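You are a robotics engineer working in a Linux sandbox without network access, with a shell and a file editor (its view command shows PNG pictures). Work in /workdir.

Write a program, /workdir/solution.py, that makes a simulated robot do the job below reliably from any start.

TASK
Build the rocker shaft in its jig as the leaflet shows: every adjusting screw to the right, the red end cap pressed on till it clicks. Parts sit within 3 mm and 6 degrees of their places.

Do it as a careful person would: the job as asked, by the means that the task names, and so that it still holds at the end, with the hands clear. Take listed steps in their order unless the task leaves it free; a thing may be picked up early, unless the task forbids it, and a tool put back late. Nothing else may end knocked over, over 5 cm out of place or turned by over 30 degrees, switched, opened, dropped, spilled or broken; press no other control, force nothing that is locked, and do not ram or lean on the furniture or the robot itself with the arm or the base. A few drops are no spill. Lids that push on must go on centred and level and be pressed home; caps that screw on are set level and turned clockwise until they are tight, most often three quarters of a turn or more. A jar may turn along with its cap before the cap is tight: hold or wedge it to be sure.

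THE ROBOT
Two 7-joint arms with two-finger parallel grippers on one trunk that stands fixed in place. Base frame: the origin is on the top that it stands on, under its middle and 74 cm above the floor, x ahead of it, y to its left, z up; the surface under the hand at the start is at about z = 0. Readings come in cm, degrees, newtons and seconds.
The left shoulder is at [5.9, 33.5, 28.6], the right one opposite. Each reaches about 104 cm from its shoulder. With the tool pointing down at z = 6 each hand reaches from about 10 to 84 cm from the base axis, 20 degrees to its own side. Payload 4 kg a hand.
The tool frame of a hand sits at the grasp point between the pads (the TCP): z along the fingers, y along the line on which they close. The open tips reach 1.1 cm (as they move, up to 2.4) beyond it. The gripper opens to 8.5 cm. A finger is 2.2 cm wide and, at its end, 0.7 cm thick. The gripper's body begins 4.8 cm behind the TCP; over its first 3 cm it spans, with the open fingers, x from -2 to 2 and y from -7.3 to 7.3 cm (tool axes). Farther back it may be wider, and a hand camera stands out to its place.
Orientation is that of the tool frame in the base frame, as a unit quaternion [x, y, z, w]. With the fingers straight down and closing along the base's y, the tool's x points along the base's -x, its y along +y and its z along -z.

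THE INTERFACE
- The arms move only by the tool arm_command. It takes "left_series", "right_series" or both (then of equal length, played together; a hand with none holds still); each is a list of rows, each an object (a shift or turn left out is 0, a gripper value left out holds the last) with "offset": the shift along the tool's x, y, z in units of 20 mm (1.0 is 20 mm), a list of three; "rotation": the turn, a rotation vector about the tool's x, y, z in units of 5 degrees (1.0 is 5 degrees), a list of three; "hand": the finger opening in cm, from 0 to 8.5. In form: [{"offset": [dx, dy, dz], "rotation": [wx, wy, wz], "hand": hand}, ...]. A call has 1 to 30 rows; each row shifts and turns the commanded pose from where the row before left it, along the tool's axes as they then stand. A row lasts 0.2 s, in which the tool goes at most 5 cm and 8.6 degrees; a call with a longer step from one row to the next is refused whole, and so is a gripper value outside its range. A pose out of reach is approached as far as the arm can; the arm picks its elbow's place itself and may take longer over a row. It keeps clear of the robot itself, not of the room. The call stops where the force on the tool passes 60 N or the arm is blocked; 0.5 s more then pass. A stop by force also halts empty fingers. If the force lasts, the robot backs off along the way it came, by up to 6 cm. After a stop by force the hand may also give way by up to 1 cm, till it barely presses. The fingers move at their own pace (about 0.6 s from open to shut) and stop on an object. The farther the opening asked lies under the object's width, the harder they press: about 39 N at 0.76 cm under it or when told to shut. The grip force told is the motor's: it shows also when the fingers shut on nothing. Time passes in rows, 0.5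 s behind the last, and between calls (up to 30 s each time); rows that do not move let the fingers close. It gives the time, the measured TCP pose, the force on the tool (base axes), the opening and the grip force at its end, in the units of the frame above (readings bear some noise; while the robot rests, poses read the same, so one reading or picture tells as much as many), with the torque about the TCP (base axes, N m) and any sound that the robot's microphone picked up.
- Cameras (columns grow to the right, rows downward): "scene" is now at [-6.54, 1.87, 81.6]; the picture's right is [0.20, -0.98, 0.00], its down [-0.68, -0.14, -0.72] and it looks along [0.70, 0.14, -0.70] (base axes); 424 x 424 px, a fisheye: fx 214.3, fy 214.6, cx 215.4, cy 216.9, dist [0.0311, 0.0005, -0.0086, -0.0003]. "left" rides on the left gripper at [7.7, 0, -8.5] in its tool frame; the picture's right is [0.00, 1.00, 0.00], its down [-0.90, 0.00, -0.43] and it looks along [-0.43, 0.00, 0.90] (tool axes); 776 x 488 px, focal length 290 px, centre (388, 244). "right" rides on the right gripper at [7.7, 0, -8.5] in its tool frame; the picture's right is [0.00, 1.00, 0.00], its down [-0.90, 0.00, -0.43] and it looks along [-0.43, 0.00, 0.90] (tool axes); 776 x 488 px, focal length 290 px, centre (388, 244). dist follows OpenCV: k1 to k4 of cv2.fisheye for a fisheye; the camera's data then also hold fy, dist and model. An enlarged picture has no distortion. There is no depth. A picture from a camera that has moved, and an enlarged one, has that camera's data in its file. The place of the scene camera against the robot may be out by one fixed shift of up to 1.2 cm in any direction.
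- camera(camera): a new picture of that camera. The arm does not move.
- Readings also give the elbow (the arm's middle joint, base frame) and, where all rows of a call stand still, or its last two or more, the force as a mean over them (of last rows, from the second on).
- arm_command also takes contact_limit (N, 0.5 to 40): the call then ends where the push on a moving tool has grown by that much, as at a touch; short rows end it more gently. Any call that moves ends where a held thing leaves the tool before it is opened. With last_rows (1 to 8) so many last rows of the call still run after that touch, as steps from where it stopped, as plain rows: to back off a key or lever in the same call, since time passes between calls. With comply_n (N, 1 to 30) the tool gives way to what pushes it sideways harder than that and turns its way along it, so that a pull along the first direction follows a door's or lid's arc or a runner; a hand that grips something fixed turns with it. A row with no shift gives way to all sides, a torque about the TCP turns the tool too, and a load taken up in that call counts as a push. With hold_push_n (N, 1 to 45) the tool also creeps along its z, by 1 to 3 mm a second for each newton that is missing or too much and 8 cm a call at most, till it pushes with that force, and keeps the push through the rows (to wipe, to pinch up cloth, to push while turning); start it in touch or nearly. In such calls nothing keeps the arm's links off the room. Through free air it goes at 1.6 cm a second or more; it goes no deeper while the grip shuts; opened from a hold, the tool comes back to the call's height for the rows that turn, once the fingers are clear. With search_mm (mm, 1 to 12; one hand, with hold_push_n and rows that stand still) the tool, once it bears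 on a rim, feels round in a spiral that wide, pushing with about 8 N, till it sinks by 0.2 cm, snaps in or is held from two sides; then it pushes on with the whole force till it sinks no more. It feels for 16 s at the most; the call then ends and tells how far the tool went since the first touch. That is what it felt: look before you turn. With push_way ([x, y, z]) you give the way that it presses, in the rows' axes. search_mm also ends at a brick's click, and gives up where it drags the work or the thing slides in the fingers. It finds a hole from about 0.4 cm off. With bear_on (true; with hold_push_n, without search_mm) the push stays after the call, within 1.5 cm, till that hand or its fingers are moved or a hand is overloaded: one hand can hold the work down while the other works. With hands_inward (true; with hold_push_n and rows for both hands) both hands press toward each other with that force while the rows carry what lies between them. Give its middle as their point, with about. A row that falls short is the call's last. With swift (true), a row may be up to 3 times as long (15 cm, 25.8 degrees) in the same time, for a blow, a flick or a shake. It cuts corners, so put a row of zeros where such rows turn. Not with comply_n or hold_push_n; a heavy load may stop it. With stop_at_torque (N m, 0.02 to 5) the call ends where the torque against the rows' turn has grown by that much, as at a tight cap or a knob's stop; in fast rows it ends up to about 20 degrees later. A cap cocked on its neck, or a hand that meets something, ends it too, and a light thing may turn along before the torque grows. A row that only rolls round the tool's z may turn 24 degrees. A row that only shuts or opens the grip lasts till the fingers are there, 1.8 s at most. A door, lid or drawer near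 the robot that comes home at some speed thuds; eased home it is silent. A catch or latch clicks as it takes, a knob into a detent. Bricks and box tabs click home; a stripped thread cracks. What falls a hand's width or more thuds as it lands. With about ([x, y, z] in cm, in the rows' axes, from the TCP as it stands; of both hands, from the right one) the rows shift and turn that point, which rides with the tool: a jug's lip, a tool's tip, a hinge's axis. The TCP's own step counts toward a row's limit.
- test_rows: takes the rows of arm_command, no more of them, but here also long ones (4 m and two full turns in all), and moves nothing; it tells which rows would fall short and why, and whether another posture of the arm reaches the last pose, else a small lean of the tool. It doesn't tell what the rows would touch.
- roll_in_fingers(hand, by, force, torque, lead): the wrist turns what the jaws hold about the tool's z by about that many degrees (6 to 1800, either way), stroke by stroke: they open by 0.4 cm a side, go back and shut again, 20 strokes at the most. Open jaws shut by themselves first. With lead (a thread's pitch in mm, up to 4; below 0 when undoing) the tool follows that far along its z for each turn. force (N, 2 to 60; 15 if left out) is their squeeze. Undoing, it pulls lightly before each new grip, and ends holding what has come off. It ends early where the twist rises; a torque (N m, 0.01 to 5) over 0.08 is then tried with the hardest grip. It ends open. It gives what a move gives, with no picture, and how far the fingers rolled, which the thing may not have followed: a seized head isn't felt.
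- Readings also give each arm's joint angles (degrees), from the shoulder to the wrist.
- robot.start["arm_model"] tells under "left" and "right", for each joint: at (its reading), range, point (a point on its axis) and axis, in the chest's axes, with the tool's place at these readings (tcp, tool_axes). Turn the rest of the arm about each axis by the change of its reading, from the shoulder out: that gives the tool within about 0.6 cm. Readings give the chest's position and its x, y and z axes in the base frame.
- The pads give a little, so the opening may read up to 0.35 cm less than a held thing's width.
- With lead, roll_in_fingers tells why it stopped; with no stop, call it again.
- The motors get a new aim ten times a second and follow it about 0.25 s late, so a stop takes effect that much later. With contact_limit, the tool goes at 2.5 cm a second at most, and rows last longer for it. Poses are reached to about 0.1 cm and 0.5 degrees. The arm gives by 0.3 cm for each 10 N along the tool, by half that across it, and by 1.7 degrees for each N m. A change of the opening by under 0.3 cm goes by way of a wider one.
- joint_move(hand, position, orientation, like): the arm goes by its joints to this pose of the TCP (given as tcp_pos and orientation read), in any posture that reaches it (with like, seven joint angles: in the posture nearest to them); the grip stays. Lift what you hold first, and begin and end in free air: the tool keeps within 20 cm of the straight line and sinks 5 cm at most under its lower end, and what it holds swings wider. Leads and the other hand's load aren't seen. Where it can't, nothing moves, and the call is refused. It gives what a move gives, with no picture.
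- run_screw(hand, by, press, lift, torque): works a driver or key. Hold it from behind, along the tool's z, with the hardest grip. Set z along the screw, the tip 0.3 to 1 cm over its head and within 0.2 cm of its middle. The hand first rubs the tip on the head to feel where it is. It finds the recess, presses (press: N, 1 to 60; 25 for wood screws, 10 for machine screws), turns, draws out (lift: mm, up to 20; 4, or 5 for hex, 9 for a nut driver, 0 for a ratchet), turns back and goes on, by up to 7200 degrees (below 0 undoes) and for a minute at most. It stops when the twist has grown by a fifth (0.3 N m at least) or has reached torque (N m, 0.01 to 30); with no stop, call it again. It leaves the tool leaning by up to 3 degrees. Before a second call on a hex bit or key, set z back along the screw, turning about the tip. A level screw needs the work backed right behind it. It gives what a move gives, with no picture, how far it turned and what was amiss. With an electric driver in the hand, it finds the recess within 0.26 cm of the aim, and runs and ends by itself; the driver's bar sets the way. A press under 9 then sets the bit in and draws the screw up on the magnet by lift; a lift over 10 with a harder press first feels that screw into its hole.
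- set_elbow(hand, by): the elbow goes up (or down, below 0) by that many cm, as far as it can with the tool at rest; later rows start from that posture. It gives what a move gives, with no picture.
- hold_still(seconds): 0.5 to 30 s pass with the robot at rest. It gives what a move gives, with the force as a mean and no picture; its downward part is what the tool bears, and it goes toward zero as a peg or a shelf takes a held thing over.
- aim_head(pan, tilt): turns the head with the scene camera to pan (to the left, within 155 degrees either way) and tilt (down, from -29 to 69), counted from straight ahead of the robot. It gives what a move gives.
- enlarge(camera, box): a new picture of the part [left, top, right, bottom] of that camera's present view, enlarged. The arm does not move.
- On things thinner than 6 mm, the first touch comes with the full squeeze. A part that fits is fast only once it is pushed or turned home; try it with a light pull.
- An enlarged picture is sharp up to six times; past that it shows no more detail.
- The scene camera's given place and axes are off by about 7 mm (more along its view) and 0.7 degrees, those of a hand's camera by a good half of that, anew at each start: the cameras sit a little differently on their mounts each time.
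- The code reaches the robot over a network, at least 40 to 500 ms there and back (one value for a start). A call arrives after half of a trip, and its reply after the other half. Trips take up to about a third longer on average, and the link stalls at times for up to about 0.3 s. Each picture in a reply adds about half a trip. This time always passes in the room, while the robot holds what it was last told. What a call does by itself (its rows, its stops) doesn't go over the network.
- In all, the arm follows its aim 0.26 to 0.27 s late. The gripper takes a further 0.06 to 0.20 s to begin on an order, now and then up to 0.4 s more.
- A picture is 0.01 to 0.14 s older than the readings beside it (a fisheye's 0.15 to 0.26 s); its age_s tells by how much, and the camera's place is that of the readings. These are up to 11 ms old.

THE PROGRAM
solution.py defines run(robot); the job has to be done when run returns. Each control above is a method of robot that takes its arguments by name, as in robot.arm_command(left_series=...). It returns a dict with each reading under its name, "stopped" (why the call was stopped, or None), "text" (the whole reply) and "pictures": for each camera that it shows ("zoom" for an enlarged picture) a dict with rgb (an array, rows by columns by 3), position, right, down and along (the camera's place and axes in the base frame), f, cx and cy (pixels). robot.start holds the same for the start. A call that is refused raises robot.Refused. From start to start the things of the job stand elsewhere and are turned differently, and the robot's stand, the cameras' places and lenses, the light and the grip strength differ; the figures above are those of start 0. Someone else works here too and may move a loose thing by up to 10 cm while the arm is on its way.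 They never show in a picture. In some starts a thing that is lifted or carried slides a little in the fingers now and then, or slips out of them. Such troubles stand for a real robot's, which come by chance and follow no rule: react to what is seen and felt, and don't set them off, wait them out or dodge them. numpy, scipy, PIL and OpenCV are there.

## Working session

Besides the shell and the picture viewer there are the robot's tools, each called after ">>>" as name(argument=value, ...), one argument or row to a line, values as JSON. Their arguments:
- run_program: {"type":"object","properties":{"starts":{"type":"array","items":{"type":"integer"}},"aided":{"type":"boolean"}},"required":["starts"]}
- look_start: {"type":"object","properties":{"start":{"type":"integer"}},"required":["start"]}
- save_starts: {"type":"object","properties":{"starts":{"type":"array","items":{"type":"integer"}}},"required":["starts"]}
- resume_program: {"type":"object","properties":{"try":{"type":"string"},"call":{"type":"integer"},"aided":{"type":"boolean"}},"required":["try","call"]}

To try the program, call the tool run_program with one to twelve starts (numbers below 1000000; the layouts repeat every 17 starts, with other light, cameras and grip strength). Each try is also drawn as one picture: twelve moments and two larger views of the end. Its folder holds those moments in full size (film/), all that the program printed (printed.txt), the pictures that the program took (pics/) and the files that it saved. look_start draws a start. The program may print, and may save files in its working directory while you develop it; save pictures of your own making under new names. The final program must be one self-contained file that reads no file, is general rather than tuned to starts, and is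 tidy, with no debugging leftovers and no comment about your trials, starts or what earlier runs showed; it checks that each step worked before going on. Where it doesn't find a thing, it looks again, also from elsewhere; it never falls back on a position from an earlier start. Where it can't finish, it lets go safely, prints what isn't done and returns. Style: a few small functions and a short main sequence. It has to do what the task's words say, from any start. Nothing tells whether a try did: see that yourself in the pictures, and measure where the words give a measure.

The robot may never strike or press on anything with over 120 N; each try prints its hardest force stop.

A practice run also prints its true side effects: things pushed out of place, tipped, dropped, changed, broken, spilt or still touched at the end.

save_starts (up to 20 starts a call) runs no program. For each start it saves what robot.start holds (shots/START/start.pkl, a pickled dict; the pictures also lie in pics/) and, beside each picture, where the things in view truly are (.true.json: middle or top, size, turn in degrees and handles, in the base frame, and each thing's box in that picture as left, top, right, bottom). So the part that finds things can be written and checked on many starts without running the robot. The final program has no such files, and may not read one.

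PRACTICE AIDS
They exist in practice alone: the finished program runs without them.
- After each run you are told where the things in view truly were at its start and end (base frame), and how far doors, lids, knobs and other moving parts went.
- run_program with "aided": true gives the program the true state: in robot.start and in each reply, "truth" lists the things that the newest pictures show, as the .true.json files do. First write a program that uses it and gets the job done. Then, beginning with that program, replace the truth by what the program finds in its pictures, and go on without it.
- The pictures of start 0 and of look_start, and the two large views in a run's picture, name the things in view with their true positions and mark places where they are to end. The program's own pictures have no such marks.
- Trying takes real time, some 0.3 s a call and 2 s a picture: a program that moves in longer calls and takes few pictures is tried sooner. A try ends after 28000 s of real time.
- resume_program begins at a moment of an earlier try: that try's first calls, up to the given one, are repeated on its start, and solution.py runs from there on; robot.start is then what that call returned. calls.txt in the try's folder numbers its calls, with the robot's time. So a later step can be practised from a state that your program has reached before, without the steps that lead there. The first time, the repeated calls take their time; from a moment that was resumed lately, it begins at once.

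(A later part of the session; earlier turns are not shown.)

```bash
cd /workdir && cat src/c_find.py src/d_arm.py
```

```text
# ---------------------------------------------------------------- finding things on the bench

PIXELS_PER_CM = 5
COLOURS = {"steel": (-0.25, 0.53, 0.1), "white": (-0.23, 0.52, 0.25), "black": (-0.08, 0.4, -0.8), "any": (0, 0, 0),
           "brass": (0.2, -0.8, -0.1), "copper": (0.8, -0.1, 0), "red": (0.9, 0, -0.9), "plate": (-0.42, 0.22, 0.1),
           "blue": (-0.42, 0.68, -0.05), "navy": (-0.47, 0.68, -0.8)}


@dataclass(eq=False)
class Thing:
    kind: Kind
    pose: np.ndarray
    clarity: float = 1.0  # how well its edges show, from 0 to 1
    evidence: float = 0.0  # the same, summed along the edges and counted from what chance would give

    @classmethod
    def judged(cls, kind, pose, views, screens):
        clarity, length = agreement(views, kind.solid, pose, screens)
        return cls(kind, pose, clarity, (clarity - 0.25) * length)

    @classmethod
    def fitted(cls, kind, pose, views, screens=(), freedom=None, pivot=np.eye(4)):
        """The thing with its edges fitted to the views. Unless told otherwise, it only slides and turns on the bench."""
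        level = abs(pose[2, 2]) > 0.999
        freedom = freedom or ((0.5, 0.5, 0, 0, 0, 0 if kind.round else 8) if level else (0.3, 0.3, 0.3, 6, 6, 6))
        return cls.judged(kind, fit(views, kind.solid, pose, freedom, screens, pivot)[0], views, screens)

    @property
    def place(self):
        return self.pose[:3, 3]

    @property
    def middle(self):
        return apply(self.pose, (self.kind.solid.low + self.kind.solid.high) / 2)

    @property
    def points(self):
        return apply(self.pose, self.kind.solid.points)

    @property
    def body(self):
        return self.kind.solid, self.pose


def surest(things):
    return max(things, key=lambda thing: thing.evidence, default=None)


class Plan:
    """Views taken from one spot, redrawn as seen straight down, with each colour measured against the bench's."""

    def __init__(self, views, low, high):
        eye, scale = views[0].pose[:3, 3], 2 * PIXELS_PER_CM
        ys, xs = np.mgrid[high[1]:low[1]:-1 / scale, low[0]:high[0]:1 / scale]
        rgb = np.zeros((*xs.shape, 3), np.float32)
        for view in views:
            pixels = view.project(np.dstack([xs, ys, 0 * xs])).astype(np.float32)
            seen = view.inside(pixels)
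            rgb[seen] = cv2.remap(view.rgb, pixels, None, cv2.INTER_LINEAR)[seen]
        centre = (eye[0] - low[0]) * scale, (high[1] - eye[1]) * scale
        self.view = View(rgb, shift(*eye) @ turn(x=180), scale * eye[2], centre, views[0].robot)
        self.sharpest = views if len(views) == 1 else [self.view]
        self.features, self.bench = self.colour_features(cv2.pyrDown(rgb))

    @staticmethod
    def colour_features(rgb):
        """Per pixel: redness, blueness, lightness and their energy, all zero on the bench; and the bench's mask."""
        logs = np.log(rgb + 6)
        tint = np.dstack([logs[..., 0] - logs[..., 1], logs[..., 2] - logs[..., 1]])
        seen = rgb.sum(-1) > 0
        warmth = tint[..., 0] - tint[..., 1]
        bench = seen & (warmth >= np.percentile(warmth[seen], 70))
        for _ in range(4):
            bench = seen & (norm(tint - np.median(tint[bench], 0), axis=-1) < 0.055)
        tint -= np.median(tint[bench], 0)
        light = logs[..., 1] - np.median(logs[..., 1][bench])
        tint /= norm(tint, axis=-1, keepdims=True) + 0.11
        light = np.interp(light, (-1.2, -0.6, 0.05, 0.3), (-1, 0, 0, 0.3)) * (norm(tint, axis=-1) > 0.3)
        features = np.dstack([tint, light]) * seen[..., None]
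        return np.dstack([features, (features ** 2).sum(-1)]).astype(np.float32), bench.astype(np.float32)

    def pixel(self, points):
        return self.view.project(points) / 2

    def point(self, pixels, z=0.0):
        rays = np.append((2 * np.asarray(pixels) - self.view.centre) / self.view.focal, np.ones((len(pixels), 1)), axis=1)
        return apply(self.view.pose, rays * (self.view.pose[2, 3] - z))

    def spots(self, colour, size, screens):
        """The pixels on the bench at which a patch of this colour and about this size stands out, the clearest first."""
        like = np.exp(-((self.features[..., :3] - COLOURS[colour]) ** 2).sum(-1) / 0.2).astype(np.float32)
        peak = cv2.GaussianBlur(like, (0, 0), size) - 0.8 * cv2.GaussianBlur(like, (0, 0), 3 * size)
        on_bench = cv2.blur(self.bench, (101, 101)) > 0.15
        rows, columns = np.nonzero((peak == cv2.dilate(peak, np.ones((15, 15)))) & (peak > 0.08) & on_bench)
        spots = np.c_[columns, rows][np.argsort(-peak[rows, columns])]
        return spots[~self.view.hidden(self.point(spots, 2.0), screens)]

    def match(self, solid, pose, reach, by_outline=False):
        """Slides a drawing of the solid by up to reach: how well it matches at best, and its pose there."""
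        rim = 12 if by_outline else 3
        origin = np.floor(self.pixel(apply(pose, solid.points)).min(0)).astype(int) - rim
        outlines = [self.pixel(apply(pose, corners)) - origin for corners in solid.corners]
        drawing = np.zeros((*(np.vstack(outlines).max(0).astype(int)[::-1] + rim + 1), 4), np.float32)
        eye = apply(inv(pose), self.view.pose[:3, 3])
        for colour, corners, pixels in zip(solid.colours, solid.corners, outlines):
            if colour != "any" or corners[0, 2] * (eye[2] - corners[0, 2]) > 0:
                paint = (*(2.0 * np.array(COLOURS[colour])), -1e-6 if colour == "any" else -1)
                cv2.fillConvexPoly(drawing, cv2.convexHull((pixels * 16).astype(np.int32)), paint, shift=4)
        around = (cv2.erode(drawing[..., 3], np.ones((2 * rim + 1,) * 2)) < 0) & (drawing[..., 3] == 0)
        if by_outline:
            features, drawing = self.bench, (drawing[..., 3] + around) / around.sum()
        else:
            features, energy = self.features, (drawing[..., :3] ** 2).sum() / 4
            drawing[around, :3] -= COLOURS[solid.colours[0]]
            drawing /= energy
        margin = int(reach * PIXELS_PER_CM)
        window = cv2.warpAffine(features, np.float32([[1, 0, margin - origin[0]], [0, 1, margin - origin[1]]]),
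                                tuple(np.array(drawing.shape[1::-1]) + 2 * margin), flags=cv2.INTER_NEAREST)
        _, best, _, at = cv2.minMaxLoc(cv2.matchTemplate(window, drawing.astype(np.float32), cv2.TM_CCORR))
        here, there = self.point([origin, origin + at - margin], pose[2, 3])
        return best, shift(*(there - here)) @ pose

    def best_match(self, solid, poses, reach, by_outline=False):
        return max((self.match(solid, pose, reach, by_outline) for pose in poses), key=lambda found: found[0])

    def find(self, kind, screens, rests=None, spots=None):
        """Whatever could be a thing of this kind, in any of the ways in which it can lie."""
        if spots is None:
            spots = self.spots(*(kind.patch or (kind.solid.colours[0], 4)), screens)[:10]
        found, tried = [], []
        rests = [rest for rest in rests or kind.rests if Thing(kind, rest).points[:, 2].max() < 0.5 * self.view.pose[2, 3]]
        for spot, rest in product(spots, rests):
            middle = Thing(kind, rest).middle
            x, y, _ = self.point([spot], middle[2])[0]
            yaws = [0] if kind.round and abs(rest[2, 2]) > 0.9 else range(0, 360, 15)
            poses = [shift(x, y) @ turn(z=yaw) @ shift(*-middle[:2]) @ rest for yaw in yaws]
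            match, pose = self.best_match(kind.solid, poses, 1.5 + kind.length / 4)
            if kind.length > 10:
                match, pose = self.best_match(kind.solid, [pose @ turn(*yaw * pose[2, :3]) for yaw in range(-8, 9, 2)], 3)
            if match > 0.2 and not any(np.allclose(pose, other, atol=0.2) for other in tried):
                tried.append(pose)
                thing = Thing.fitted(kind, pose, self.sharpest, screens)
                likely = 1 if rest is kind.rests[0] else 0.85
                found.append(replace(thing, evidence=thing.evidence * min(match / 0.6, 1) * likely))
        return [thing for thing in found if thing.clarity > 0.33 and thing.evidence > 0.7]

    def overlap(self, a, b):
        """The share of the smaller thing's outline that lies within the other's."""
        shapes = [cv2.convexHull(self.pixel(t.points).astype(np.float32)) for t in (a, b)]
        return cv2.intersectConvexConvex(*shapes)[0] / min(map(cv2.contourArea, shapes))

    def since(self, earlier):
        """This plan with all that looks as it did in an earlier one from the same spot turned into bare bench."""
        change = np.log(cv2.pyrDown(self.view.rgb) + 6) - np.log(cv2.pyrDown(earlier.view.rgb) + 6)
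        changed = norm(change - np.median(change, axis=(0, 1)), axis=-1) > 0.12
        plan = copy(self)
        plan.features = self.features * cv2.morphologyEx(changed.astype(np.float32), cv2.MORPH_CLOSE, np.ones((5, 5)))[..., None]
        return plan

    def find_parts(self, wanted, screens, phantoms=(), earlier=None):
        """The surest things of the wanted kinds: those that are clearly upright, then those that may have fallen, then the rest."""
        wanted, kept = list(wanted), []
        for plan, rests, least in (self, 1, 0.1), (self.since(earlier) if earlier else self, None, 0), (self, 1, 0):
            hiding = screens + [thing.body for thing in kept]
            found = [thing for kind in dict.fromkeys(wanted) for thing in plan.find(kind, hiding, kind.rests[:rests])]
            for thing in sorted(found, key=lambda thing: -thing.evidence):
                sure = thing.evidence > least * agreement([self.view], *thing.body, hiding)[1]
                others = kept + [phantom for phantom in phantoms if phantom.kind is thing.kind]
                if thing.kind in wanted and sure and all(self.overlap(thing, other) < 0.3 for other in others):
                    kept.append(thing)
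                    wanted.remove(thing.kind)
        return kept

    def find_leaflet(self, jig):
        pose = jig @ shift(y=25)
        for reach, spread in (60, 12), (8, 4), (3, 1.5):
            match, pose = self.best_match(LEAFLET.solid, [pose @ turn(z=k * spread) for k in range(-2, 3)], reach, by_outline=True)
        return Thing(LEAFLET, pose) if match > 0.12 else None

    def find_bin(self):
        """All the room that the dark blue bin could take up."""
        navy = (norm(self.features[..., :2] - COLOURS["navy"][:2], axis=-1) < 0.12) & (self.features[..., 2] < -0.4)
        outlines = cv2.findContours(navy.astype(np.uint8), cv2.RETR_EXTERNAL, cv2.CHAIN_APPROX_SIMPLE)[0]
        largest = max(outlines, key=cv2.contourArea, default=None)
        if largest is not None and cv2.contourArea(largest) > 800:
            corners = cv2.boxPoints(cv2.minAreaRect(largest))
            return Thing(Kind("bin", Solid(("navy", np.vstack([self.point(corners, z) for z in (0, 8)])), berth=1)), np.eye(4))

    def find_wall(self, jig):
        """The wall behind the jig, which rises from the far edge of the bench."""
        rows, columns = np.nonzero(cv2.erode(self.bench, np.ones((7, 7))))
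        points = apply(inv(jig), self.point(np.c_[columns, rows]))
        depths = np.histogram(points[np.abs(points[:, 0]) < 45, 1], np.arange(100))[0]
        return Thing(WALL, jig @ shift(y=max(30, np.flatnonzero(depths > 100).max() + 1)))


# ---------------------------------------------------------------- the arms

class Setback(Exception):
    """A step didn't go as meant; the hand is free again or can be opened, and the step may be tried anew."""


class Failure(Exception):
    """The job can't be finished."""


def tip_reach(width):
    """How far the fingertips stand beyond the TCP at this opening."""
    return 2.4 - 5.7 * (1 - np.sqrt(1 - (width / 11.4 - 0.105) ** 2))


HOUSING = Solid(*[("black", piece) for piece in (
    box((-2, 0), (-1.5, 1.5), (-4.8, -8)), box((0, 2), (-1.5, 1.5), (-4.8, -8)), drum(4, (-8.5, -17), sides=8),
    box((-5.5, -3), (-1.7, 1.7), (-8.3, -12)), box((6.4, 9.8), (-1.3, 1.3), (-8, -14)), box((3.5, 8), (-4.5, 4.5), (-14, -16.5)))])


@cache
def gripper(width, whole=True):
    """The hand with its camera in the tool's frame, or only its fingers."""
    tip, pad, pieces = tip_reach(width), width / 2, []
    for side in np.array([1, -1]):
        pieces += [box((-1.1, 1.1), (side * pad, side * (pad + 0.7)), (tip, tip - 3.75)),
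                   box((-0.8, 0.8), (side * (pad + 0.7), side * (pad + 1.4)), (tip - 0.8, tip - 4)),
                   np.vstack([box((-1.5, 1.5), (side * (pad + 0.4), side * (pad + 2)), (tip - 4,)),
                              box((-1.5, 1.5), (side * (pad + 3),), (tip - 4.4,)),
                              box((-1.95, 1.95), (side * 1.5, side * (6.2 + width / 8)), (-7, -8.5))])]
    return Solid(*[("black", piece) for piece in pieces + HOUSING.corners * whole], step=1.3)


@cache
def skin(solid):
    """Points that cover a solid closely enough to test it for collisions."""
    coarse = Solid(*zip(solid.colours, solid.corners), step=1.3)
    points = np.vstack([coarse.points, coarse.edges[:, :3]])
    return points[np.unique((points / 0.6).round(), axis=0, return_index=True)[1]]


def clearance(poses, points, obstacles, reach=2.0):
    """For each pose, how far the points that ride with it stay from the obstacles, up to reach."""
    middle = (points.min(0) + points.max(0)) / 2
    radius = norm(points - middle, axis=1).max() + reach
    middles = apply(poses, middle[None])[:, 0]
    gaps = np.full(len(poses), reach)
    for solid, place in obstacles:
        back = inv(place)
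        near = solid.distance(apply(back, middles), radius) < radius
        if near.any():
            gaps[near] = np.minimum(gaps[near], solid.distance(apply(back @ poses[near], points), reach).min(1))
    return gaps


class Chain:
    """The joints of one arm. Every method works on many postures at once."""

    def __init__(self, model, chest):
        self.points, self.axes = np.add(model["point"], chest), unit(np.array(model["axis"]))
        self.zero, self.limits = np.array(model["at"]), np.array(model["range"], float)
        self.tool = shift(*np.add(model["tcp"], chest))
        self.tool[:3, :3] = Rotation.from_matrix(np.transpose(model["tool_axes"])).as_matrix()
        self.screws = np.zeros((7, 4, 4))
        self.screws[:, :3, :3] = np.cross(np.eye(3), self.axes[:, None])
        self.screws[:, :3, 3] = np.cross(self.points, self.axes)
        self.foot = self.points[0] * [1, 1, 0]
        self.column = Solid(("white", rod(self.foot, self.foot + [0, 0, 34], 5.5)), berth=1.5), np.eye(4)

    def frames(self, joints):
        """The tool's pose, and a point and the axis of each joint."""
        carried, points, axes = np.tile(np.eye(4), (len(joints), 1, 1)), [], []
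        for screw, point, axis, turned in zip(self.screws, self.points, self.axes, np.radians(joints - self.zero).T[..., None, None]):
            points.append(carried[:, :3, :3] @ point + carried[:, :3, 3])
            axes.append(carried[:, :3, :3] @ axis)
            carried = carried @ (np.eye(4) + np.sin(turned) * screw + (1 - np.cos(turned)) * (screw @ screw))
        return carried @ self.tool, np.stack(points, 1), np.stack(axes, 1)

    def follow(self, joints, goals, steps, free=(1,) * 7):
        """The postures in which the goals are reached with the least motion, as the arm itself does; NaN if they aren't."""
        joints = np.array(joints, float)
        lost = np.isnan(joints).any(1)
        joints[lost] = self.zero
        for _ in range(steps):
            tools, points, axes = self.frames(joints)
            miss = np.c_[(goals[:, :3, 3] - tools[:, :3, 3]) / 30, np.radians(spin(goals @ inv(tools)))]
            slopes = np.dstack([np.cross(axes, tools[:, None, :3, 3] - points) / 30, axes]) * np.array(free)[:, None]
            step = (slopes @ np.linalg.solve(slopes.swapaxes(1, 2) @ slopes + 1e-3 * np.eye(6), miss[..., None]))[..., 0]
            joints += np.degrees(step / np.maximum(1, 2 * np.abs(step).max(1, keepdims=True)))
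        joints[lost | (norm(miss, axis=1) > 0.03)] = np.nan
        return joints

    def solve(self, goals, swivel):
        """Postures with the elbow up, swung aside by so much."""
        joints = np.tile([0.0, 20, swivel, 90, 0, 70, 0], (len(goals), 1))
        joints[:, 0] = heading((apply(goals, [[0, 0, -31]])[:, 0] - self.foot).T) * self.axes[0, 2] + swivel
        tools, _, axes = self.frames(joints)
        joints[:, 6] = np.einsum("nk,nk->n", spin(goals @ inv(tools)), axes[:, 6])
        return wrapped(self.follow(joints, goals, 14, free=(1, 1, 0, 1, 1, 1, 1)))

    def strain(self, joints, obstacles):
        """A cost for postures near a joint's end, a singularity or an obstacle; infinite where they won't do."""
        spare = np.minimum(joints - self.limits[:, 0], self.limits[:, 1] - joints).min(1)
        spare = np.nan_to_num(np.min([spare, joints[:, 3] - 12, joints[:, 5] - 8], axis=0))
        tools, points, _ = self.frames(np.nan_to_num(joints))
        knots = points[:, 1], points[:, 3], points[:, 5], apply(tools, [[0, 0, -18]])[:, 0]
        balls = np.stack([a + (b - a) * k for a, b in zip(knots, knots[1:]) for k in np.linspace(0.2, 1, 5)], 1)[:, 1:]
        gap = np.min([solid.distance(apply(inv(place), balls), 10).min(1) for solid, place in obstacles], axis=0) - 6
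        gap = np.minimum(gap, self.column[0].distance(balls[:, 7:], 10).min(1) - 6)
        return np.where((spare > 3) & (gap > 0), np.maximum(0, 15 - spare) / 10 + np.maximum(0, 3 - gap) / 3, np.inf)

    def bodies(self, joints, width):
        """The arm in one posture, as solids."""
        (tool,), (points,), _ = self.frames(np.array([joints]))
        knots = points[1], points[3], points[5], apply(tool, [0, 0, -15])
        links = Solid(*[("white", rod(a - 4 * unit(b - a), b + 4 * unit(b - a), 5.2)) for a, b in zip(knots, knots[1:])], berth=3)
        hand = Solid(*zip(gripper(width).colours, gripper(width).corners), berth=4)
        return [(self.column[0], np.eye(4)), (links, np.eye(4)), (hand, tool)]


class Arm:
    def __init__(self, robot, side):
        self.robot, self.side = robot, side
        self.heard_click = False
        self.chain = Chain(robot.start["arm_model"][side], robot.start["chest position"])
        self.read(robot.start)
        camera = View.of(robot.start["pictures"][side])
        self.camera = replace(camera, pose=inv(self.pose) @ camera.pose)
        self.mount = np.eye(4)  # how the camera really sits against its given place
        self.jig = None  # the jig's pose as this hand has measured it
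        self.parking = self.joints

    def read(self, reply):
        self.pose = shift(*reply[f"{self.side}_tcp_pos"])
        self.pose[:3, :3] = Rotation.from_quat(reply[f"{self.side}_orientation"]).as_matrix()
        self.joints = np.array(reply[f"{self.side}_joint angles"], float)
        self.width = reply[f"{self.side}_width"]
        self.heard_click |= bool(re.search("heard:.*snap", reply["text"]))
        return reply

    def command(self, rows, **options):
        return self.read(self.robot.arm_command(**{f"{self.side}_series": rows}, **options))

    def rows(self, poses, pace, most_turn=8.0):
        rows = []
        for here, there in zip([self.pose, *poses], poses):
            step = inv(here) @ there
            count = int(np.ceil(max(norm(step[:3, 3]) / pace, norm(spin(step)) / most_turn, 1)))
            part = spin(step) / count
            rows += [{"offset": (step[:3, 3] @ turn(*part * k)[:3, :3] / count / 2).tolist(), "rotation": (part / 5).tolist()}
                     for k in range(count)]
        return rows

    def move(self, *poses, pace=4.0, **options):
        """Goes straight from pose to pose, by so many cm a row, until something stops it."""
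        rows = self.rows(poses, pace)
        for first in range(0, len(rows), 30):
            reply = self.command(rows[first:first + 30], **options)
            if reply["stopped"]:
                break
        return reply

    def go(self, *poses, pace=4.0):
        """Like move, but the last pose must be reached."""
        stopped = self.move(*poses, pace=pace)["stopped"]
        distance, angle = apart(self.pose, poses[-1])
        if stopped or distance > 2 or angle > 5:
            raise Setback(stopped or "the arm fell short")

    def shifted(self, x=0.0, y=0.0, z=0.0):
        return shift(x, y, z) @ self.pose

    def settle(self, pose, point=(0, 0, 0), within=0.05):
        """Goes to the pose. The arm turns in coarse steps, so shifts alone then bring this point of the tool's frame into place."""
        self.go(pose, pace=1.5)
        for _ in range(5):
            miss = apply(pose, point) - apply(self.pose, point)
            if norm(miss * [1, 1, 0.5]) < within:
                break
            self.go(self.shifted(*0.75 * miss))

    def can_follow(self, poses):
        reply = self.robot.test_rows(**{f"{self.side}_series": self.rows(poses, 100, 90)})
        return "fall short" not in reply["text"]

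    def off(self, joints):
        """How many cm the elbow and the hand are from this posture; five degrees at the wrist count as one."""
        _, (here, there), _ = self.chain.frames(np.array([self.joints, joints]))
        return max(norm(here - there, axis=1).max(), np.abs(self.joints - joints)[4:].max() / 5)

    def swing(self, joints):
        """Goes by the joints to this posture, in stages short enough to stay near the straight way."""
        start = self.joints
        count = int(np.ceil((np.abs(joints - start) / [60, 60, 60, 60, 90, 60, 120]).max())) if self.off(joints) > 1.5 else 0
        for k in range(1, count + 1):
            posture = start + (joints - start) * k / count
            pose = self.chain.frames(posture[None])[0][0]
            reply = self.read(self.robot.joint_move(hand=self.side, position=pose[:3, 3].tolist(), like=posture.tolist(),
                                                    orientation=Rotation.from_matrix(pose[:3, :3]).as_quat().tolist()))
            if reply["stopped"] or self.off(posture) > 10:
                raise Setback(reply["stopped"] or "the arm took another posture")

    def grip(self, width):
        return self.command([{"hand": float(np.clip(width, 0, 8.5))}])

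    def look(self, points, margin):
        """A picture from the hand, enlarged on these points and so many cm around them."""
        seen, frame = apply(inv(self.pose), np.reshape(points, (-1, 3))), np.array(self.camera.rgb.shape[1::-1])
        pixels, rim = self.camera.project(seen), margin * self.camera.focal / norm(seen - self.camera.pose[:3, 3], axis=1)[:, None]
        low, high = (pixels - rim).min(0), (pixels + rim).max(0)
        half = frame / 2 * np.clip(((high - low) / frame).max(), 1 / 6, 1)
        middle = np.clip((low + high) / 2, half, frame - half)
        picture = self.robot.enlarge(camera=self.side, box=np.r_[middle - half, middle + half].tolist())["pictures"]["zoom"]
        return View.of(picture, [(gripper(round(self.width, 1), whole=False), self.pose)]).on(self.mount)
```

```bash
cd /workdir && cat src/e_plan.py src/f_cell.py
```

```text
# ---------------------------------------------------------------- choosing how to move

BENCH = Solid(("white", box((-300, 300), (-300, 300), (-20, 0)))), np.eye(4)
LEANS = (0, -20, 20, -33, 33, -45, 45)
LOOK_BACK = shift(z=-10)  # from the grasp to where the hand looks at a part
OVER_STACK = 20.5  # a height at which a carried part passes over everything in the jig


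@dataclass
class Grasp:
    thing: Thing
    tool: np.ndarray
    hold: np.ndarray  # the part's pose in the tool's frame, once the pads have squared it up
    width: float
    opening: float
    cost: float


@dataclass
class Goal:
    """Where a part is to go, with three heights above that pose."""
    pose: np.ndarray
    entry: float  # from where it comes straight down
    least: float  # down to where the hand should be able to lead it
    caught: float  # below where it can be let go
    cost: float = 0.0
    stage: int = 0  # 0 is in the jig, 1 on the bench and nearer to upright, 2 on the bench and only handier
    shun: tuple = (0, 0, 0)  # the line along which the hand's camera had better not look

    @property
    def final(self):
        return self.stage == 0


@dataclass
class Job:
    arm: Arm
    grasp: Grasp
    goal: Goal
    posture: np.ndarray  # of the arm where it looks at the part
    way: list  # the tool's poses from the lift to above the goal
    cost: float


def pointing_down(yaw, tilt=0.0):
    """The tool with its fingers closing along this heading, tilted about that line."""
    return turn(z=yaw - 90) @ turn(y=180 + tilt)


def lowest(solid, pose):
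    return apply(pose, solid.points)[:, 2].min()


def grasps(thing, grips, cramped=False):
    """The ways to take a thing, with the fingertips as low as what it lies on allows; if cramped, narrower and higher."""
    kind, found = thing.kind, []
    thin = kind.height < 1
    on_peg = thin and abs(thing.place[2] - WASHER.rests[0][2, 3]) < 0.2
    floor = 0.95 if on_peg else lowest(*thing.body) + (0.07 if thin else 0.25)
    for (point, direction, width, cost), side, tilt in product(grips, (1, -1), LEANS):
        across = side * thing.pose[:3, :3] @ direction
        if abs(across[2]) < (0.14 if kind.round else 0.45):
            tool, tip = pointing_down(heading(across), tilt), tip_reach(width)
            pad = -0.8 * np.sign(tool[2, 0]) * (thin and tilt != 0), 0, tip - min(kind.height / 2 + 0.15, 0.95)
            tool[:3, 3] = apply(thing.pose, point) - apply(tool, pad)
            tool[2, 3] += max(0, floor - apply(tool, box((-1.1, 1.1), (0,), (tip,)))[:, 2].min())
            if clearance(thing.pose[None], skin(kind.solid), [(HOUSING, tool)]) > 0.5:
                squared = thing.pose @ turn(*tipping(side * np.array(direction), tool[:3, 1] @ thing.pose[:3, :3]))
                opening = min(8.5, round(width + (0.6 if cramped else 1.2), 1))
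                found += [Grasp(thing, shift(z=rise) @ tool, inv(shift(z=rise) @ tool) @ squared, width, opening,
                                cost + abs(tilt) / 20 + 2 * abs(across[2]) + 2 * rise + cramped)
                          for rise in (0, 0.45, 0.9) if not rise or cramped and rise < kind.height - 0.6]
    return found


def crowding(tools, width, obstacles, need):
    """A cost for how near the hand comes to the obstacles at each pose; infinite if nearer than need."""
    gaps = clearance(tools, skin(gripper(round(width, 1))), obstacles)
    return np.where(gaps > need, np.maximum(0, need + 1 - gaps), np.inf)


def postures(arm, tools, obstacles):
    """For each pose of the tool the arm's best posture and its cost."""
    swivels = np.array([0, -30, 30, -60, 60])
    joints = np.stack([arm.chain.solve(tools, swivel) for swivel in swivels])
    costs = np.stack([arm.chain.strain(some, obstacles) for some in joints]) + np.abs(swivels)[:, None] / 60
    best = costs.argmin(0), np.arange(len(tools))
    return joints[best], costs[best]


def carrying_ways(grasp, goal):
    """Ways from the grasp to above the goal, each with a cost: low or high, straight or bent, rolling either way round."""
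    solid, hold = grasp.thing.kind.solid, grasp.hold
    sag = 4.5 * (solid is SHAFT.solid)  # room for the shaft to slide down in the fingers
    start, end = grasp.tool, shift(z=goal.entry + sag) @ goal.pose @ inv(hold)
    span = (end - start)[:2, 3]
    aside = unit(span[::-1] * [1, -1])
    brink = max(0.0, 1 - 12 / norm(span + 1e-6))
    low, entry = max(3.4, lowest(*grasp.thing.body) + 2) + sag, lowest(solid, end @ hold)
    roll = wrapped(heading(end[:3, 1]) - heading(start[:3, 1]))
    shapes = [(height, bend * side, cost + 0.3 * abs(side)) for side in (0, 1, -1)
              for height, bend, cost in ((low, 11, 0), (low + 2.5, 11, 0.7), (OVER_STACK + 1, 15, 2))]
    for (height, bend, cost), yaw in product(shapes, (roll, roll - 360 * np.sign(roll))):
        way = []
        for along, out, turned, level in [(0, 0, 0, height), (brink / 2, 1, 1 / 3, height), (brink, 1, 2 / 3, height),
                                          (0.25 + 0.75 * brink, 0.75, 1, max(height, entry)), (1, 0, 1, max(height, entry))]:
            tool = turn(z=yaw * turned) @ between(start, turn(z=-yaw) @ end, turned)
            tool[:2, 3] = start[:2, 3] + span * along + aside * bend * out
            tool[2, 3] += level - lowest(solid, tool @ hold)
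            way.append(tool)
        yield [*way, end], cost + abs(yaw) / 180


def rehearse(arm, joints, ways, obstacles):
    """Follows many ways at once from these postures: the worst strain on each, and the tool's poses leg by leg."""
    strain, legs = np.zeros(len(ways)), []
    for a, b in zip(ways.swapaxes(0, 1), ways.swapaxes(0, 1)[1:]):
        distance, angle = apart(a, b)
        count = int(np.ceil(max(distance.max() / 4, angle.max() / 20, 1)))
        legs.append(np.stack([between(a, b, k / count) for k in range(1, count + 1)], 1))
        path = [joints := arm.chain.follow(joints, tools, 3) for tools in legs[-1].swapaxes(0, 1)]
        strain = np.maximum(strain, arm.chain.strain(np.vstack(path), obstacles).reshape(count, -1).max(0))
    return strain, legs


def best_way(arm, options, obstacles):
    """Of options, each a grasp, a posture, a goal and a cost, the job that the arm can do best; or None."""
    jobs = [Job(arm, grasp, goal, posture, way, cost + more)
            for grasp, posture, goal, cost in options for way, more in carrying_ways(grasp, goal)]
    ways = np.array([[job.grasp.tool @ LOOK_BACK, job.grasp.tool, *job.way,
                      shift(z=job.goal.least) @ job.goal.pose @ inv(job.grasp.hold)] for job in jobs])
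    strain, legs = rehearse(arm, np.array([job.posture for job in jobs]), ways, obstacles)
    best, costs = None, strain + [job.cost for job in jobs]
    for index in np.argsort(costs):
        if costs[index] >= (best.cost if best else np.inf):
            break
        job, grasp = jobs[index], jobs[index].grasp
        lift, tools = legs[1][index], np.vstack([leg[index] for leg in legs[2:-1]])
        tools = np.vstack([tools, between(tools[:-1], tools[1:], 0.5)])
        load = clearance(tools @ grasp.hold, skin(grasp.thing.kind.solid), obstacles).min()
        cost = costs[index] + max(crowding(tools, grasp.width, obstacles, 0.6).max(), crowding(lift, grasp.width, obstacles, 0.1).max())
        if load > 0.8 and cost < (best.cost if best else np.inf):
            best = replace(job, cost=cost)
    return best


def within_reach(arm, choices, obstacles, from_here=False):
    """The grasps that the arm can do, each with the posture from which it looks at the thing and with a cost."""
    around, obstacles, takes = [*obstacles, arm.chain.column], [*obstacles, BENCH], []
    for opening in {grasp.opening for grasp in choices}:
        some = [grasp for grasp in choices if grasp.opening == opening]
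        tools = np.array([grasp.tool for grasp in some])
        costs = np.max([crowding(tools @ shift(z=-back), opening, around, 0.1 + back / 10) for back in (0, 2, 4, 7, 10)], axis=0)
        joints, strain = postures(arm, tools, obstacles)
        if from_here:
            joints, strain = np.tile(arm.joints, (len(some), 1)), 0
        joints = arm.chain.follow(joints, tools @ LOOK_BACK, 6)
        costs += np.maximum(strain, arm.chain.strain(joints, obstacles)) + np.where(clearance(tools, skin(gripper(opening)), [BENCH]) > 0, 0, np.inf)
        takes += [(grasp, posture, grasp.cost + cost) for grasp, posture, cost in zip(some, joints, costs) if cost < np.inf]
    return takes


def plan_job(arm, takes, goals, obstacles):
    """The best way for one arm to take a thing in one of these ways and bring it to one of its goals; or None."""
    if not takes or not goals:
        return None
    obstacles, pairs = [*obstacles, BENCH], list(product(takes, goals))
    starts = np.array([grasp.tool for grasp, _, _ in takes])[:, None]
    ends = inv(np.array([grasp.hold for grasp, _, _ in takes]))[:, None]
    ends = np.array([shift(z=goal.least) @ goal.pose for goal in goals]) @ ends
    turning = apart(*np.reshape(np.broadcast_arrays(starts, ends), (2, -1, 4, 4)))[1]
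    shunned = np.abs((ends[..., :3, 0] * [goal.shun for goal in goals]).sum(-1)).ravel()
    ends = ends.reshape(-1, 4, 4)
    guesses = [take[2] + goal.cost for take, goal in pairs] + shunned + (180 - lean(ends)) / 30 + turning / 180
    ranking = np.array([i for i in np.argsort(guesses) if lean(ends[i]) > 129 and abs(ends[i, 2, 1]) < 0.5])
    widths = np.array([take[0].width for take, _ in pairs])
    for first in range(0, min(len(ranking), 900), 150):
        some = ranking[first:first + 150]
        costs = guesses[some] + postures(arm, ends[some], obstacles)[1]
        for width in set(widths[some]):
            rows = widths[some] == width
            costs[rows] += crowding(ends[some[rows]], width + 0.5, [*obstacles, arm.chain.column], 0.05) / 2
        options = [(*pairs[some[i]][0][:2], pairs[some[i]][1], costs[i]) for i in np.argsort(costs) if costs[i] < np.inf]
        for group in options[:4], options[4:40:3]:
            job = group and best_way(arm, group, obstacles)
            if job:
                return job


def plan_swing(arm, goal, obstacles, rng):
    """Postures by which the empty hand gets to the goal posture without touching anything; or None."""
    here, obstacles, hand = arm.joints, [*obstacles, BENCH], skin(gripper(round(arm.width, 1)))
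    ends = arm.chain.frames(np.array([here, goal]))[0]
    end_gaps = clearance(ends, hand, [*obstacles, arm.chain.column], 3)

    def free(a, b):
        path = np.linspace(a, b, int(np.abs(b - a).max() / 2.5) + 2)
        if not (np.isfinite(arm.chain.strain(path, obstacles)) | (np.abs(path - here).max(1) < 12)).all():
            return False
        tools = arm.chain.frames(path)[0]
        need = (end_gaps - 0.2 + norm(tools[:, None, :3, 3] - ends[:, :3, 3], axis=-1) / 10).min(1)
        return (clearance(tools, hand, [*obstacles, arm.chain.column], 3) > np.minimum(need, 2.5)).all()

    raised = [arm.chain.follow([here, goal], shift(z=rise) @ ends, 10) for rise in (6, 14)]
    scattered = [here + (goal - here) * rng.random() + rng.normal(0, [25, 20, 15, 20, 15, 15, 15]) * (0.3 + k / 300) for k in range(400)]
    trees = [[here]], [[goal]]
    for via in [goal, *np.vstack(raised), *scattered]:
        if np.isfinite(via).all():
            nearest = [sorted(tree, key=lambda path: norm(path[-1] - via) + 60 * len(path))[:3] for tree in trees]
            links = [next((path + [via] for path in paths if free(path[-1], via)), None) for paths in nearest]
            if all(links):
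                return links[0][1:] + links[1][-2::-1]
            for tree, link in zip(trees, links):
                tree += [link] if link else []


# ---------------------------------------------------------------- what is known about the bench

class Cell:
    """The two arms, the head camera, and everything that has been found on the bench."""

    def __init__(self, robot):
        self.robot = robot
        self.arms = [Arm(robot, side) for side in ("left", "right")]
        robot.aim_head(pan=0, tilt=69)
        self.head = View.of(robot.camera(camera="scene")["pictures"]["scene"])
        self.head_error = np.eye(4)
        self.fixtures = {}  # by name
        self.loose, self.built = [], []
        self.failures = []  # the arm and the tool's pose of each grasp that went wrong
        self.phantoms = []  # things that a closer look didn't bear out
        self.pending = None  # a part that may be on the shaft but hasn't passed its check
        self.plan = self.first_plan = None  # the head's last view of the whole bench, and the one before any part was moved
        self.rng = np.random.default_rng(0)
        for arm in self.arms:
            self.choose_parking(arm, [-30])

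    @property
    def jig(self):
        return self.fixtures["jig"].pose

    def bodies(self, without=None):
        return [(MAST, np.eye(4))] + [t.body for t in [*self.fixtures.values(), *self.loose, *self.built] if t is not without]

    def obstacles(self, arm, without=None, parked=True):
        other = self.arms[arm is self.arms[0]]
        return self.bodies(without) + other.chain.bodies(other.parking if parked else other.joints, 8.5)

    def failed(self, arm, tool):
        return sum(other is arm and alike(tool, pose) for other, pose in self.failures)

    def update(self, old, new=None):
        self.loose = [thing for thing in self.loose if thing is not old] + ([new] if new else [])

    def enlarged(self, middle, half):
        middle = np.add(self.head.centre, np.multiply(middle, self.head.focal))
        half *= self.head.focal
        picture = self.robot.enlarge(camera="scene", box=np.r_[middle - half, middle + half].tolist())["pictures"]["zoom"]
        view = View.of(picture, [body for arm in self.arms for body in arm.chain.bodies(arm.joints, round(arm.width, 1))])
        return replace(view, pose=self.head_error @ view.pose)

    def head_view(self, point):
        """A close view from the head of what is at this point."""
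        ray = unit(apply(inv(self.head_error @ self.head.pose), point))
        return self.enlarged(unit(ray[:2]) * np.arccos(ray[2]), 0.165)

    def survey(self):
        """Finds the fixtures and the parts that are still to be built in, as the head sees them."""
        tiles = [self.enlarged((across, down), 0.26) for down in (-0.245, 0.245) for across in (-0.495, 0, 0.495)]
        plan = self.plan = Plan(tiles, (-25, -75), (90, 70))
        self.loose = []
        if "jig" not in self.fixtures:
            jig = surest(plan.find(JIG, self.bodies()))
            if not jig or jig.evidence < 10:
                raise Setback("the jig is not in view")
            self.fixtures.update(jig=jig, wall=plan.find_wall(jig.pose))
        self.fixtures.update({thing.kind.name: thing for thing in (plan.find_leaflet(self.jig), plan.find_bin()) if thing})
        for kind in SHAFT_HOLDER, WASHER_HOLDER:
            holder = surest(plan.find(kind, self.bodies(self.fixtures.get(kind.name))))
            if holder and holder.evidence > 1.5:
                self.fixtures[kind.name] = holder
        wanted = ORDER[len(self.built):]
        if SHAFT in wanted and SHAFT_HOLDER.name in self.fixtures:
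            shaft = Thing.fitted(SHAFT, self.fixtures[SHAFT_HOLDER.name].pose @ SHAFT.rests[0], [plan.view], self.bodies())
            if shaft.clarity > 0.3:
                self.loose, wanted = [shaft], wanted[1:]
        self.loose += plan.find_parts(wanted, self.bodies(), self.phantoms, self.first_plan)

    def send(self, arm, posture):
        """Brings the empty hand to a posture; the other arm makes room first."""
        other = self.arms[arm is self.arms[0]]
        for mover, goal in (other, other.parking), (arm, posture):
            if mover.off(goal) > 1.5:
                obstacles = self.obstacles(mover, parked=False) + ([self.pending.body] if self.pending else [])
                stops = plan_swing(mover, goal, obstacles, self.rng)
                if not stops:
                    raise Setback("the arm has no free way")
                for stop in stops:
                    mover.swing(stop)

    def park(self):
        """Takes both hands out of the way, first the one that is nearer to the middle."""
        self.send(*[(arm, arm.parking) for arm in sorted(self.arms, key=lambda arm: abs(arm.pose[1, 3]))][1])

    def choose_parking(self, arm, bearings=range(60, -31, -15)):
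        outward = np.sign(arm.chain.foot[1])
        tools = np.array([shift(*arm.chain.foot) @ turn(z=outward * bearing) @ shift(27, 0, 46) @ pointing_down(-90)
                          for bearing in bearings])
        joints = arm.chain.solve(tools, 0)
        costs = arm.chain.strain(joints, self.bodies()) + crowding(tools, 8.5, self.bodies(), 1.5)
        arm.parking = joints[np.argmin(costs + np.arange(len(costs)) / 10)]

    def view_from(self, arm, point, distance, bearings):
        """Brings the hand's camera to look down at a point from the first of the bearings that is handy."""
        aim = unit(np.array([-0.4, 0, 0.92])) * distance + arm.camera.pose[:3, 3]
        tools = np.array([shift(*point) @ pointing_down(bearing - 90, tilt) @ shift(*-aim) for bearing in bearings for tilt in (0, 15, -15)])
        obstacles = self.obstacles(arm)
        joints, costs = postures(arm, tools, obstacles)
        costs += crowding(tools, 8.5, [*obstacles, arm.chain.column], 1.9) + np.arange(len(tools)) / 5
        if costs.min() == np.inf:
            return False
        self.send(arm, joints[costs.argmin()])
        return True

    def jig_views(self, arm=None):
        """Views of the shaft from the head and from a hand: this one where it stands, else one that is brought there."""
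        foot, middle, top = apply(self.jig, [(0, 0, 4), (0, 0, 10), (0, 0, 19)])
        views = [self.head_view(middle)]
        arm = arm or next((arm for arm in self.arms if self.view_from(arm, middle, 30, heading(self.jig[:3, 1]) + np.array([0, 30, -30]))), None)
        return views + ([arm.look([foot, top], 5)] if arm else [])

    def search(self, kind):
        """Looks for a part with the hands' cameras, first where most of the bench is hidden from the head."""
        grid = apply(self.jig, box(range(-42, 43, 2), range(-36, 19, 2), (1,)))
        hidden = grid[self.plan.view.hidden(grid, [self.fixtures["jig"].body, (MAST, np.eye(4))])]
        points = apply(self.jig, box((-30, -12, 12, 30), (-26, -8, 10), (0,)))
        for point in sorted(points, key=lambda point: -(norm(hidden - point, axis=1) < 16).sum()):
            for arm in sorted(self.arms, key=lambda arm: norm(arm.pose[:3, 3] - point)):
                if self.view_from(arm, point, 32, range(0, 360, 45)):
                    found = Plan([arm.look(point, 21)], point[:2] - 30, point[:2] + 30).find_parts([kind], self.bodies())
                    self.loose += found
                    if found:
                        return found
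                    break
        raise Setback(f"no {kind.name} is to be seen")

    def jig_in(self, view):
        """The jig's pose as one view from a hand shows it."""
        plan, pose = Plan([view], self.jig[:2, 3] - 22, self.jig[:2, 3] + 22), self.jig
        for reach in 6, 2, 1:
            _, pose = plan.match(JIG.solid, pose, reach)
        return Thing.fitted(JIG, pose, [view], self.bodies(self.fixtures["jig"])).pose

    def calibrate(self, arm):
        """Looks at the jig from several sides, which tells both where it is and how the camera sits on the hand."""
        middle, bearings = apply(self.jig, [0, 0, 4]), heading(self.jig[:3, 0]) + self.rng.uniform(-8, 8) + np.array([0, 20, -20, 40, -40])
        views = [arm.look(middle, 13.5) for side in (20, -70, -160) if self.view_from(arm, middle, 31, bearings + side)]
        if len(views) < 2:
            raise Setback("the hand cannot get to see the jig")
        places = [self.jig_in(view) for view in views]
        pose = shift(*np.mean([place[:3, 3] - places[0][:3, 3] for place in places], axis=0)) @ places[0]
        mount = shift(*np.mean([(pose - place)[:3, 3] @ view.pose[:3, :3] for view, place in zip(views, places)], axis=0))
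        for _ in range(4):
            pose, more = fit([view.on(mount) for view in views], JIG.solid, pose, (0.5, 0.5, 0, 0, 0, 1), camera_freedom=(0.4,) * 6)
            mount = mount @ more
        if min(agreement([view.on(mount)], JIG.solid, pose)[0] for view in views) < 0.42:
            raise Setback("the views of the jig don't agree")
        arm.jig, arm.mount = pose, mount

    def align_head(self):
        """Corrects the head camera's place by the jig, which the hands have measured."""
        view = self.head_view(apply(self.jig, [0, 0, 8]))
        seen = self.jig
        for freedom in (0.5, 0.5, 0.5, 0, 0, 1), (0.5, 0.5, 1, 0.7, 0.7, 1):
            seen = fit([view], JIG.solid, seen, freedom)[0]
        self.fixtures["jig"] = Thing(JIG, between(self.arms[0].jig, self.arms[1].jig, 0.5))
        self.head_error = self.jig @ inv(seen)

    def get_ready(self):
        self.survey()
        for arm in self.arms:
            self.choose_parking(arm)
        for arm in sorted(self.arms, key=lambda arm: abs(arm.pose[1, 3])):
            if arm.jig is None:
                self.calibrate(arm)
        self.park()
        self.align_head()
        self.survey()
        self.first_plan = self.plan
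```

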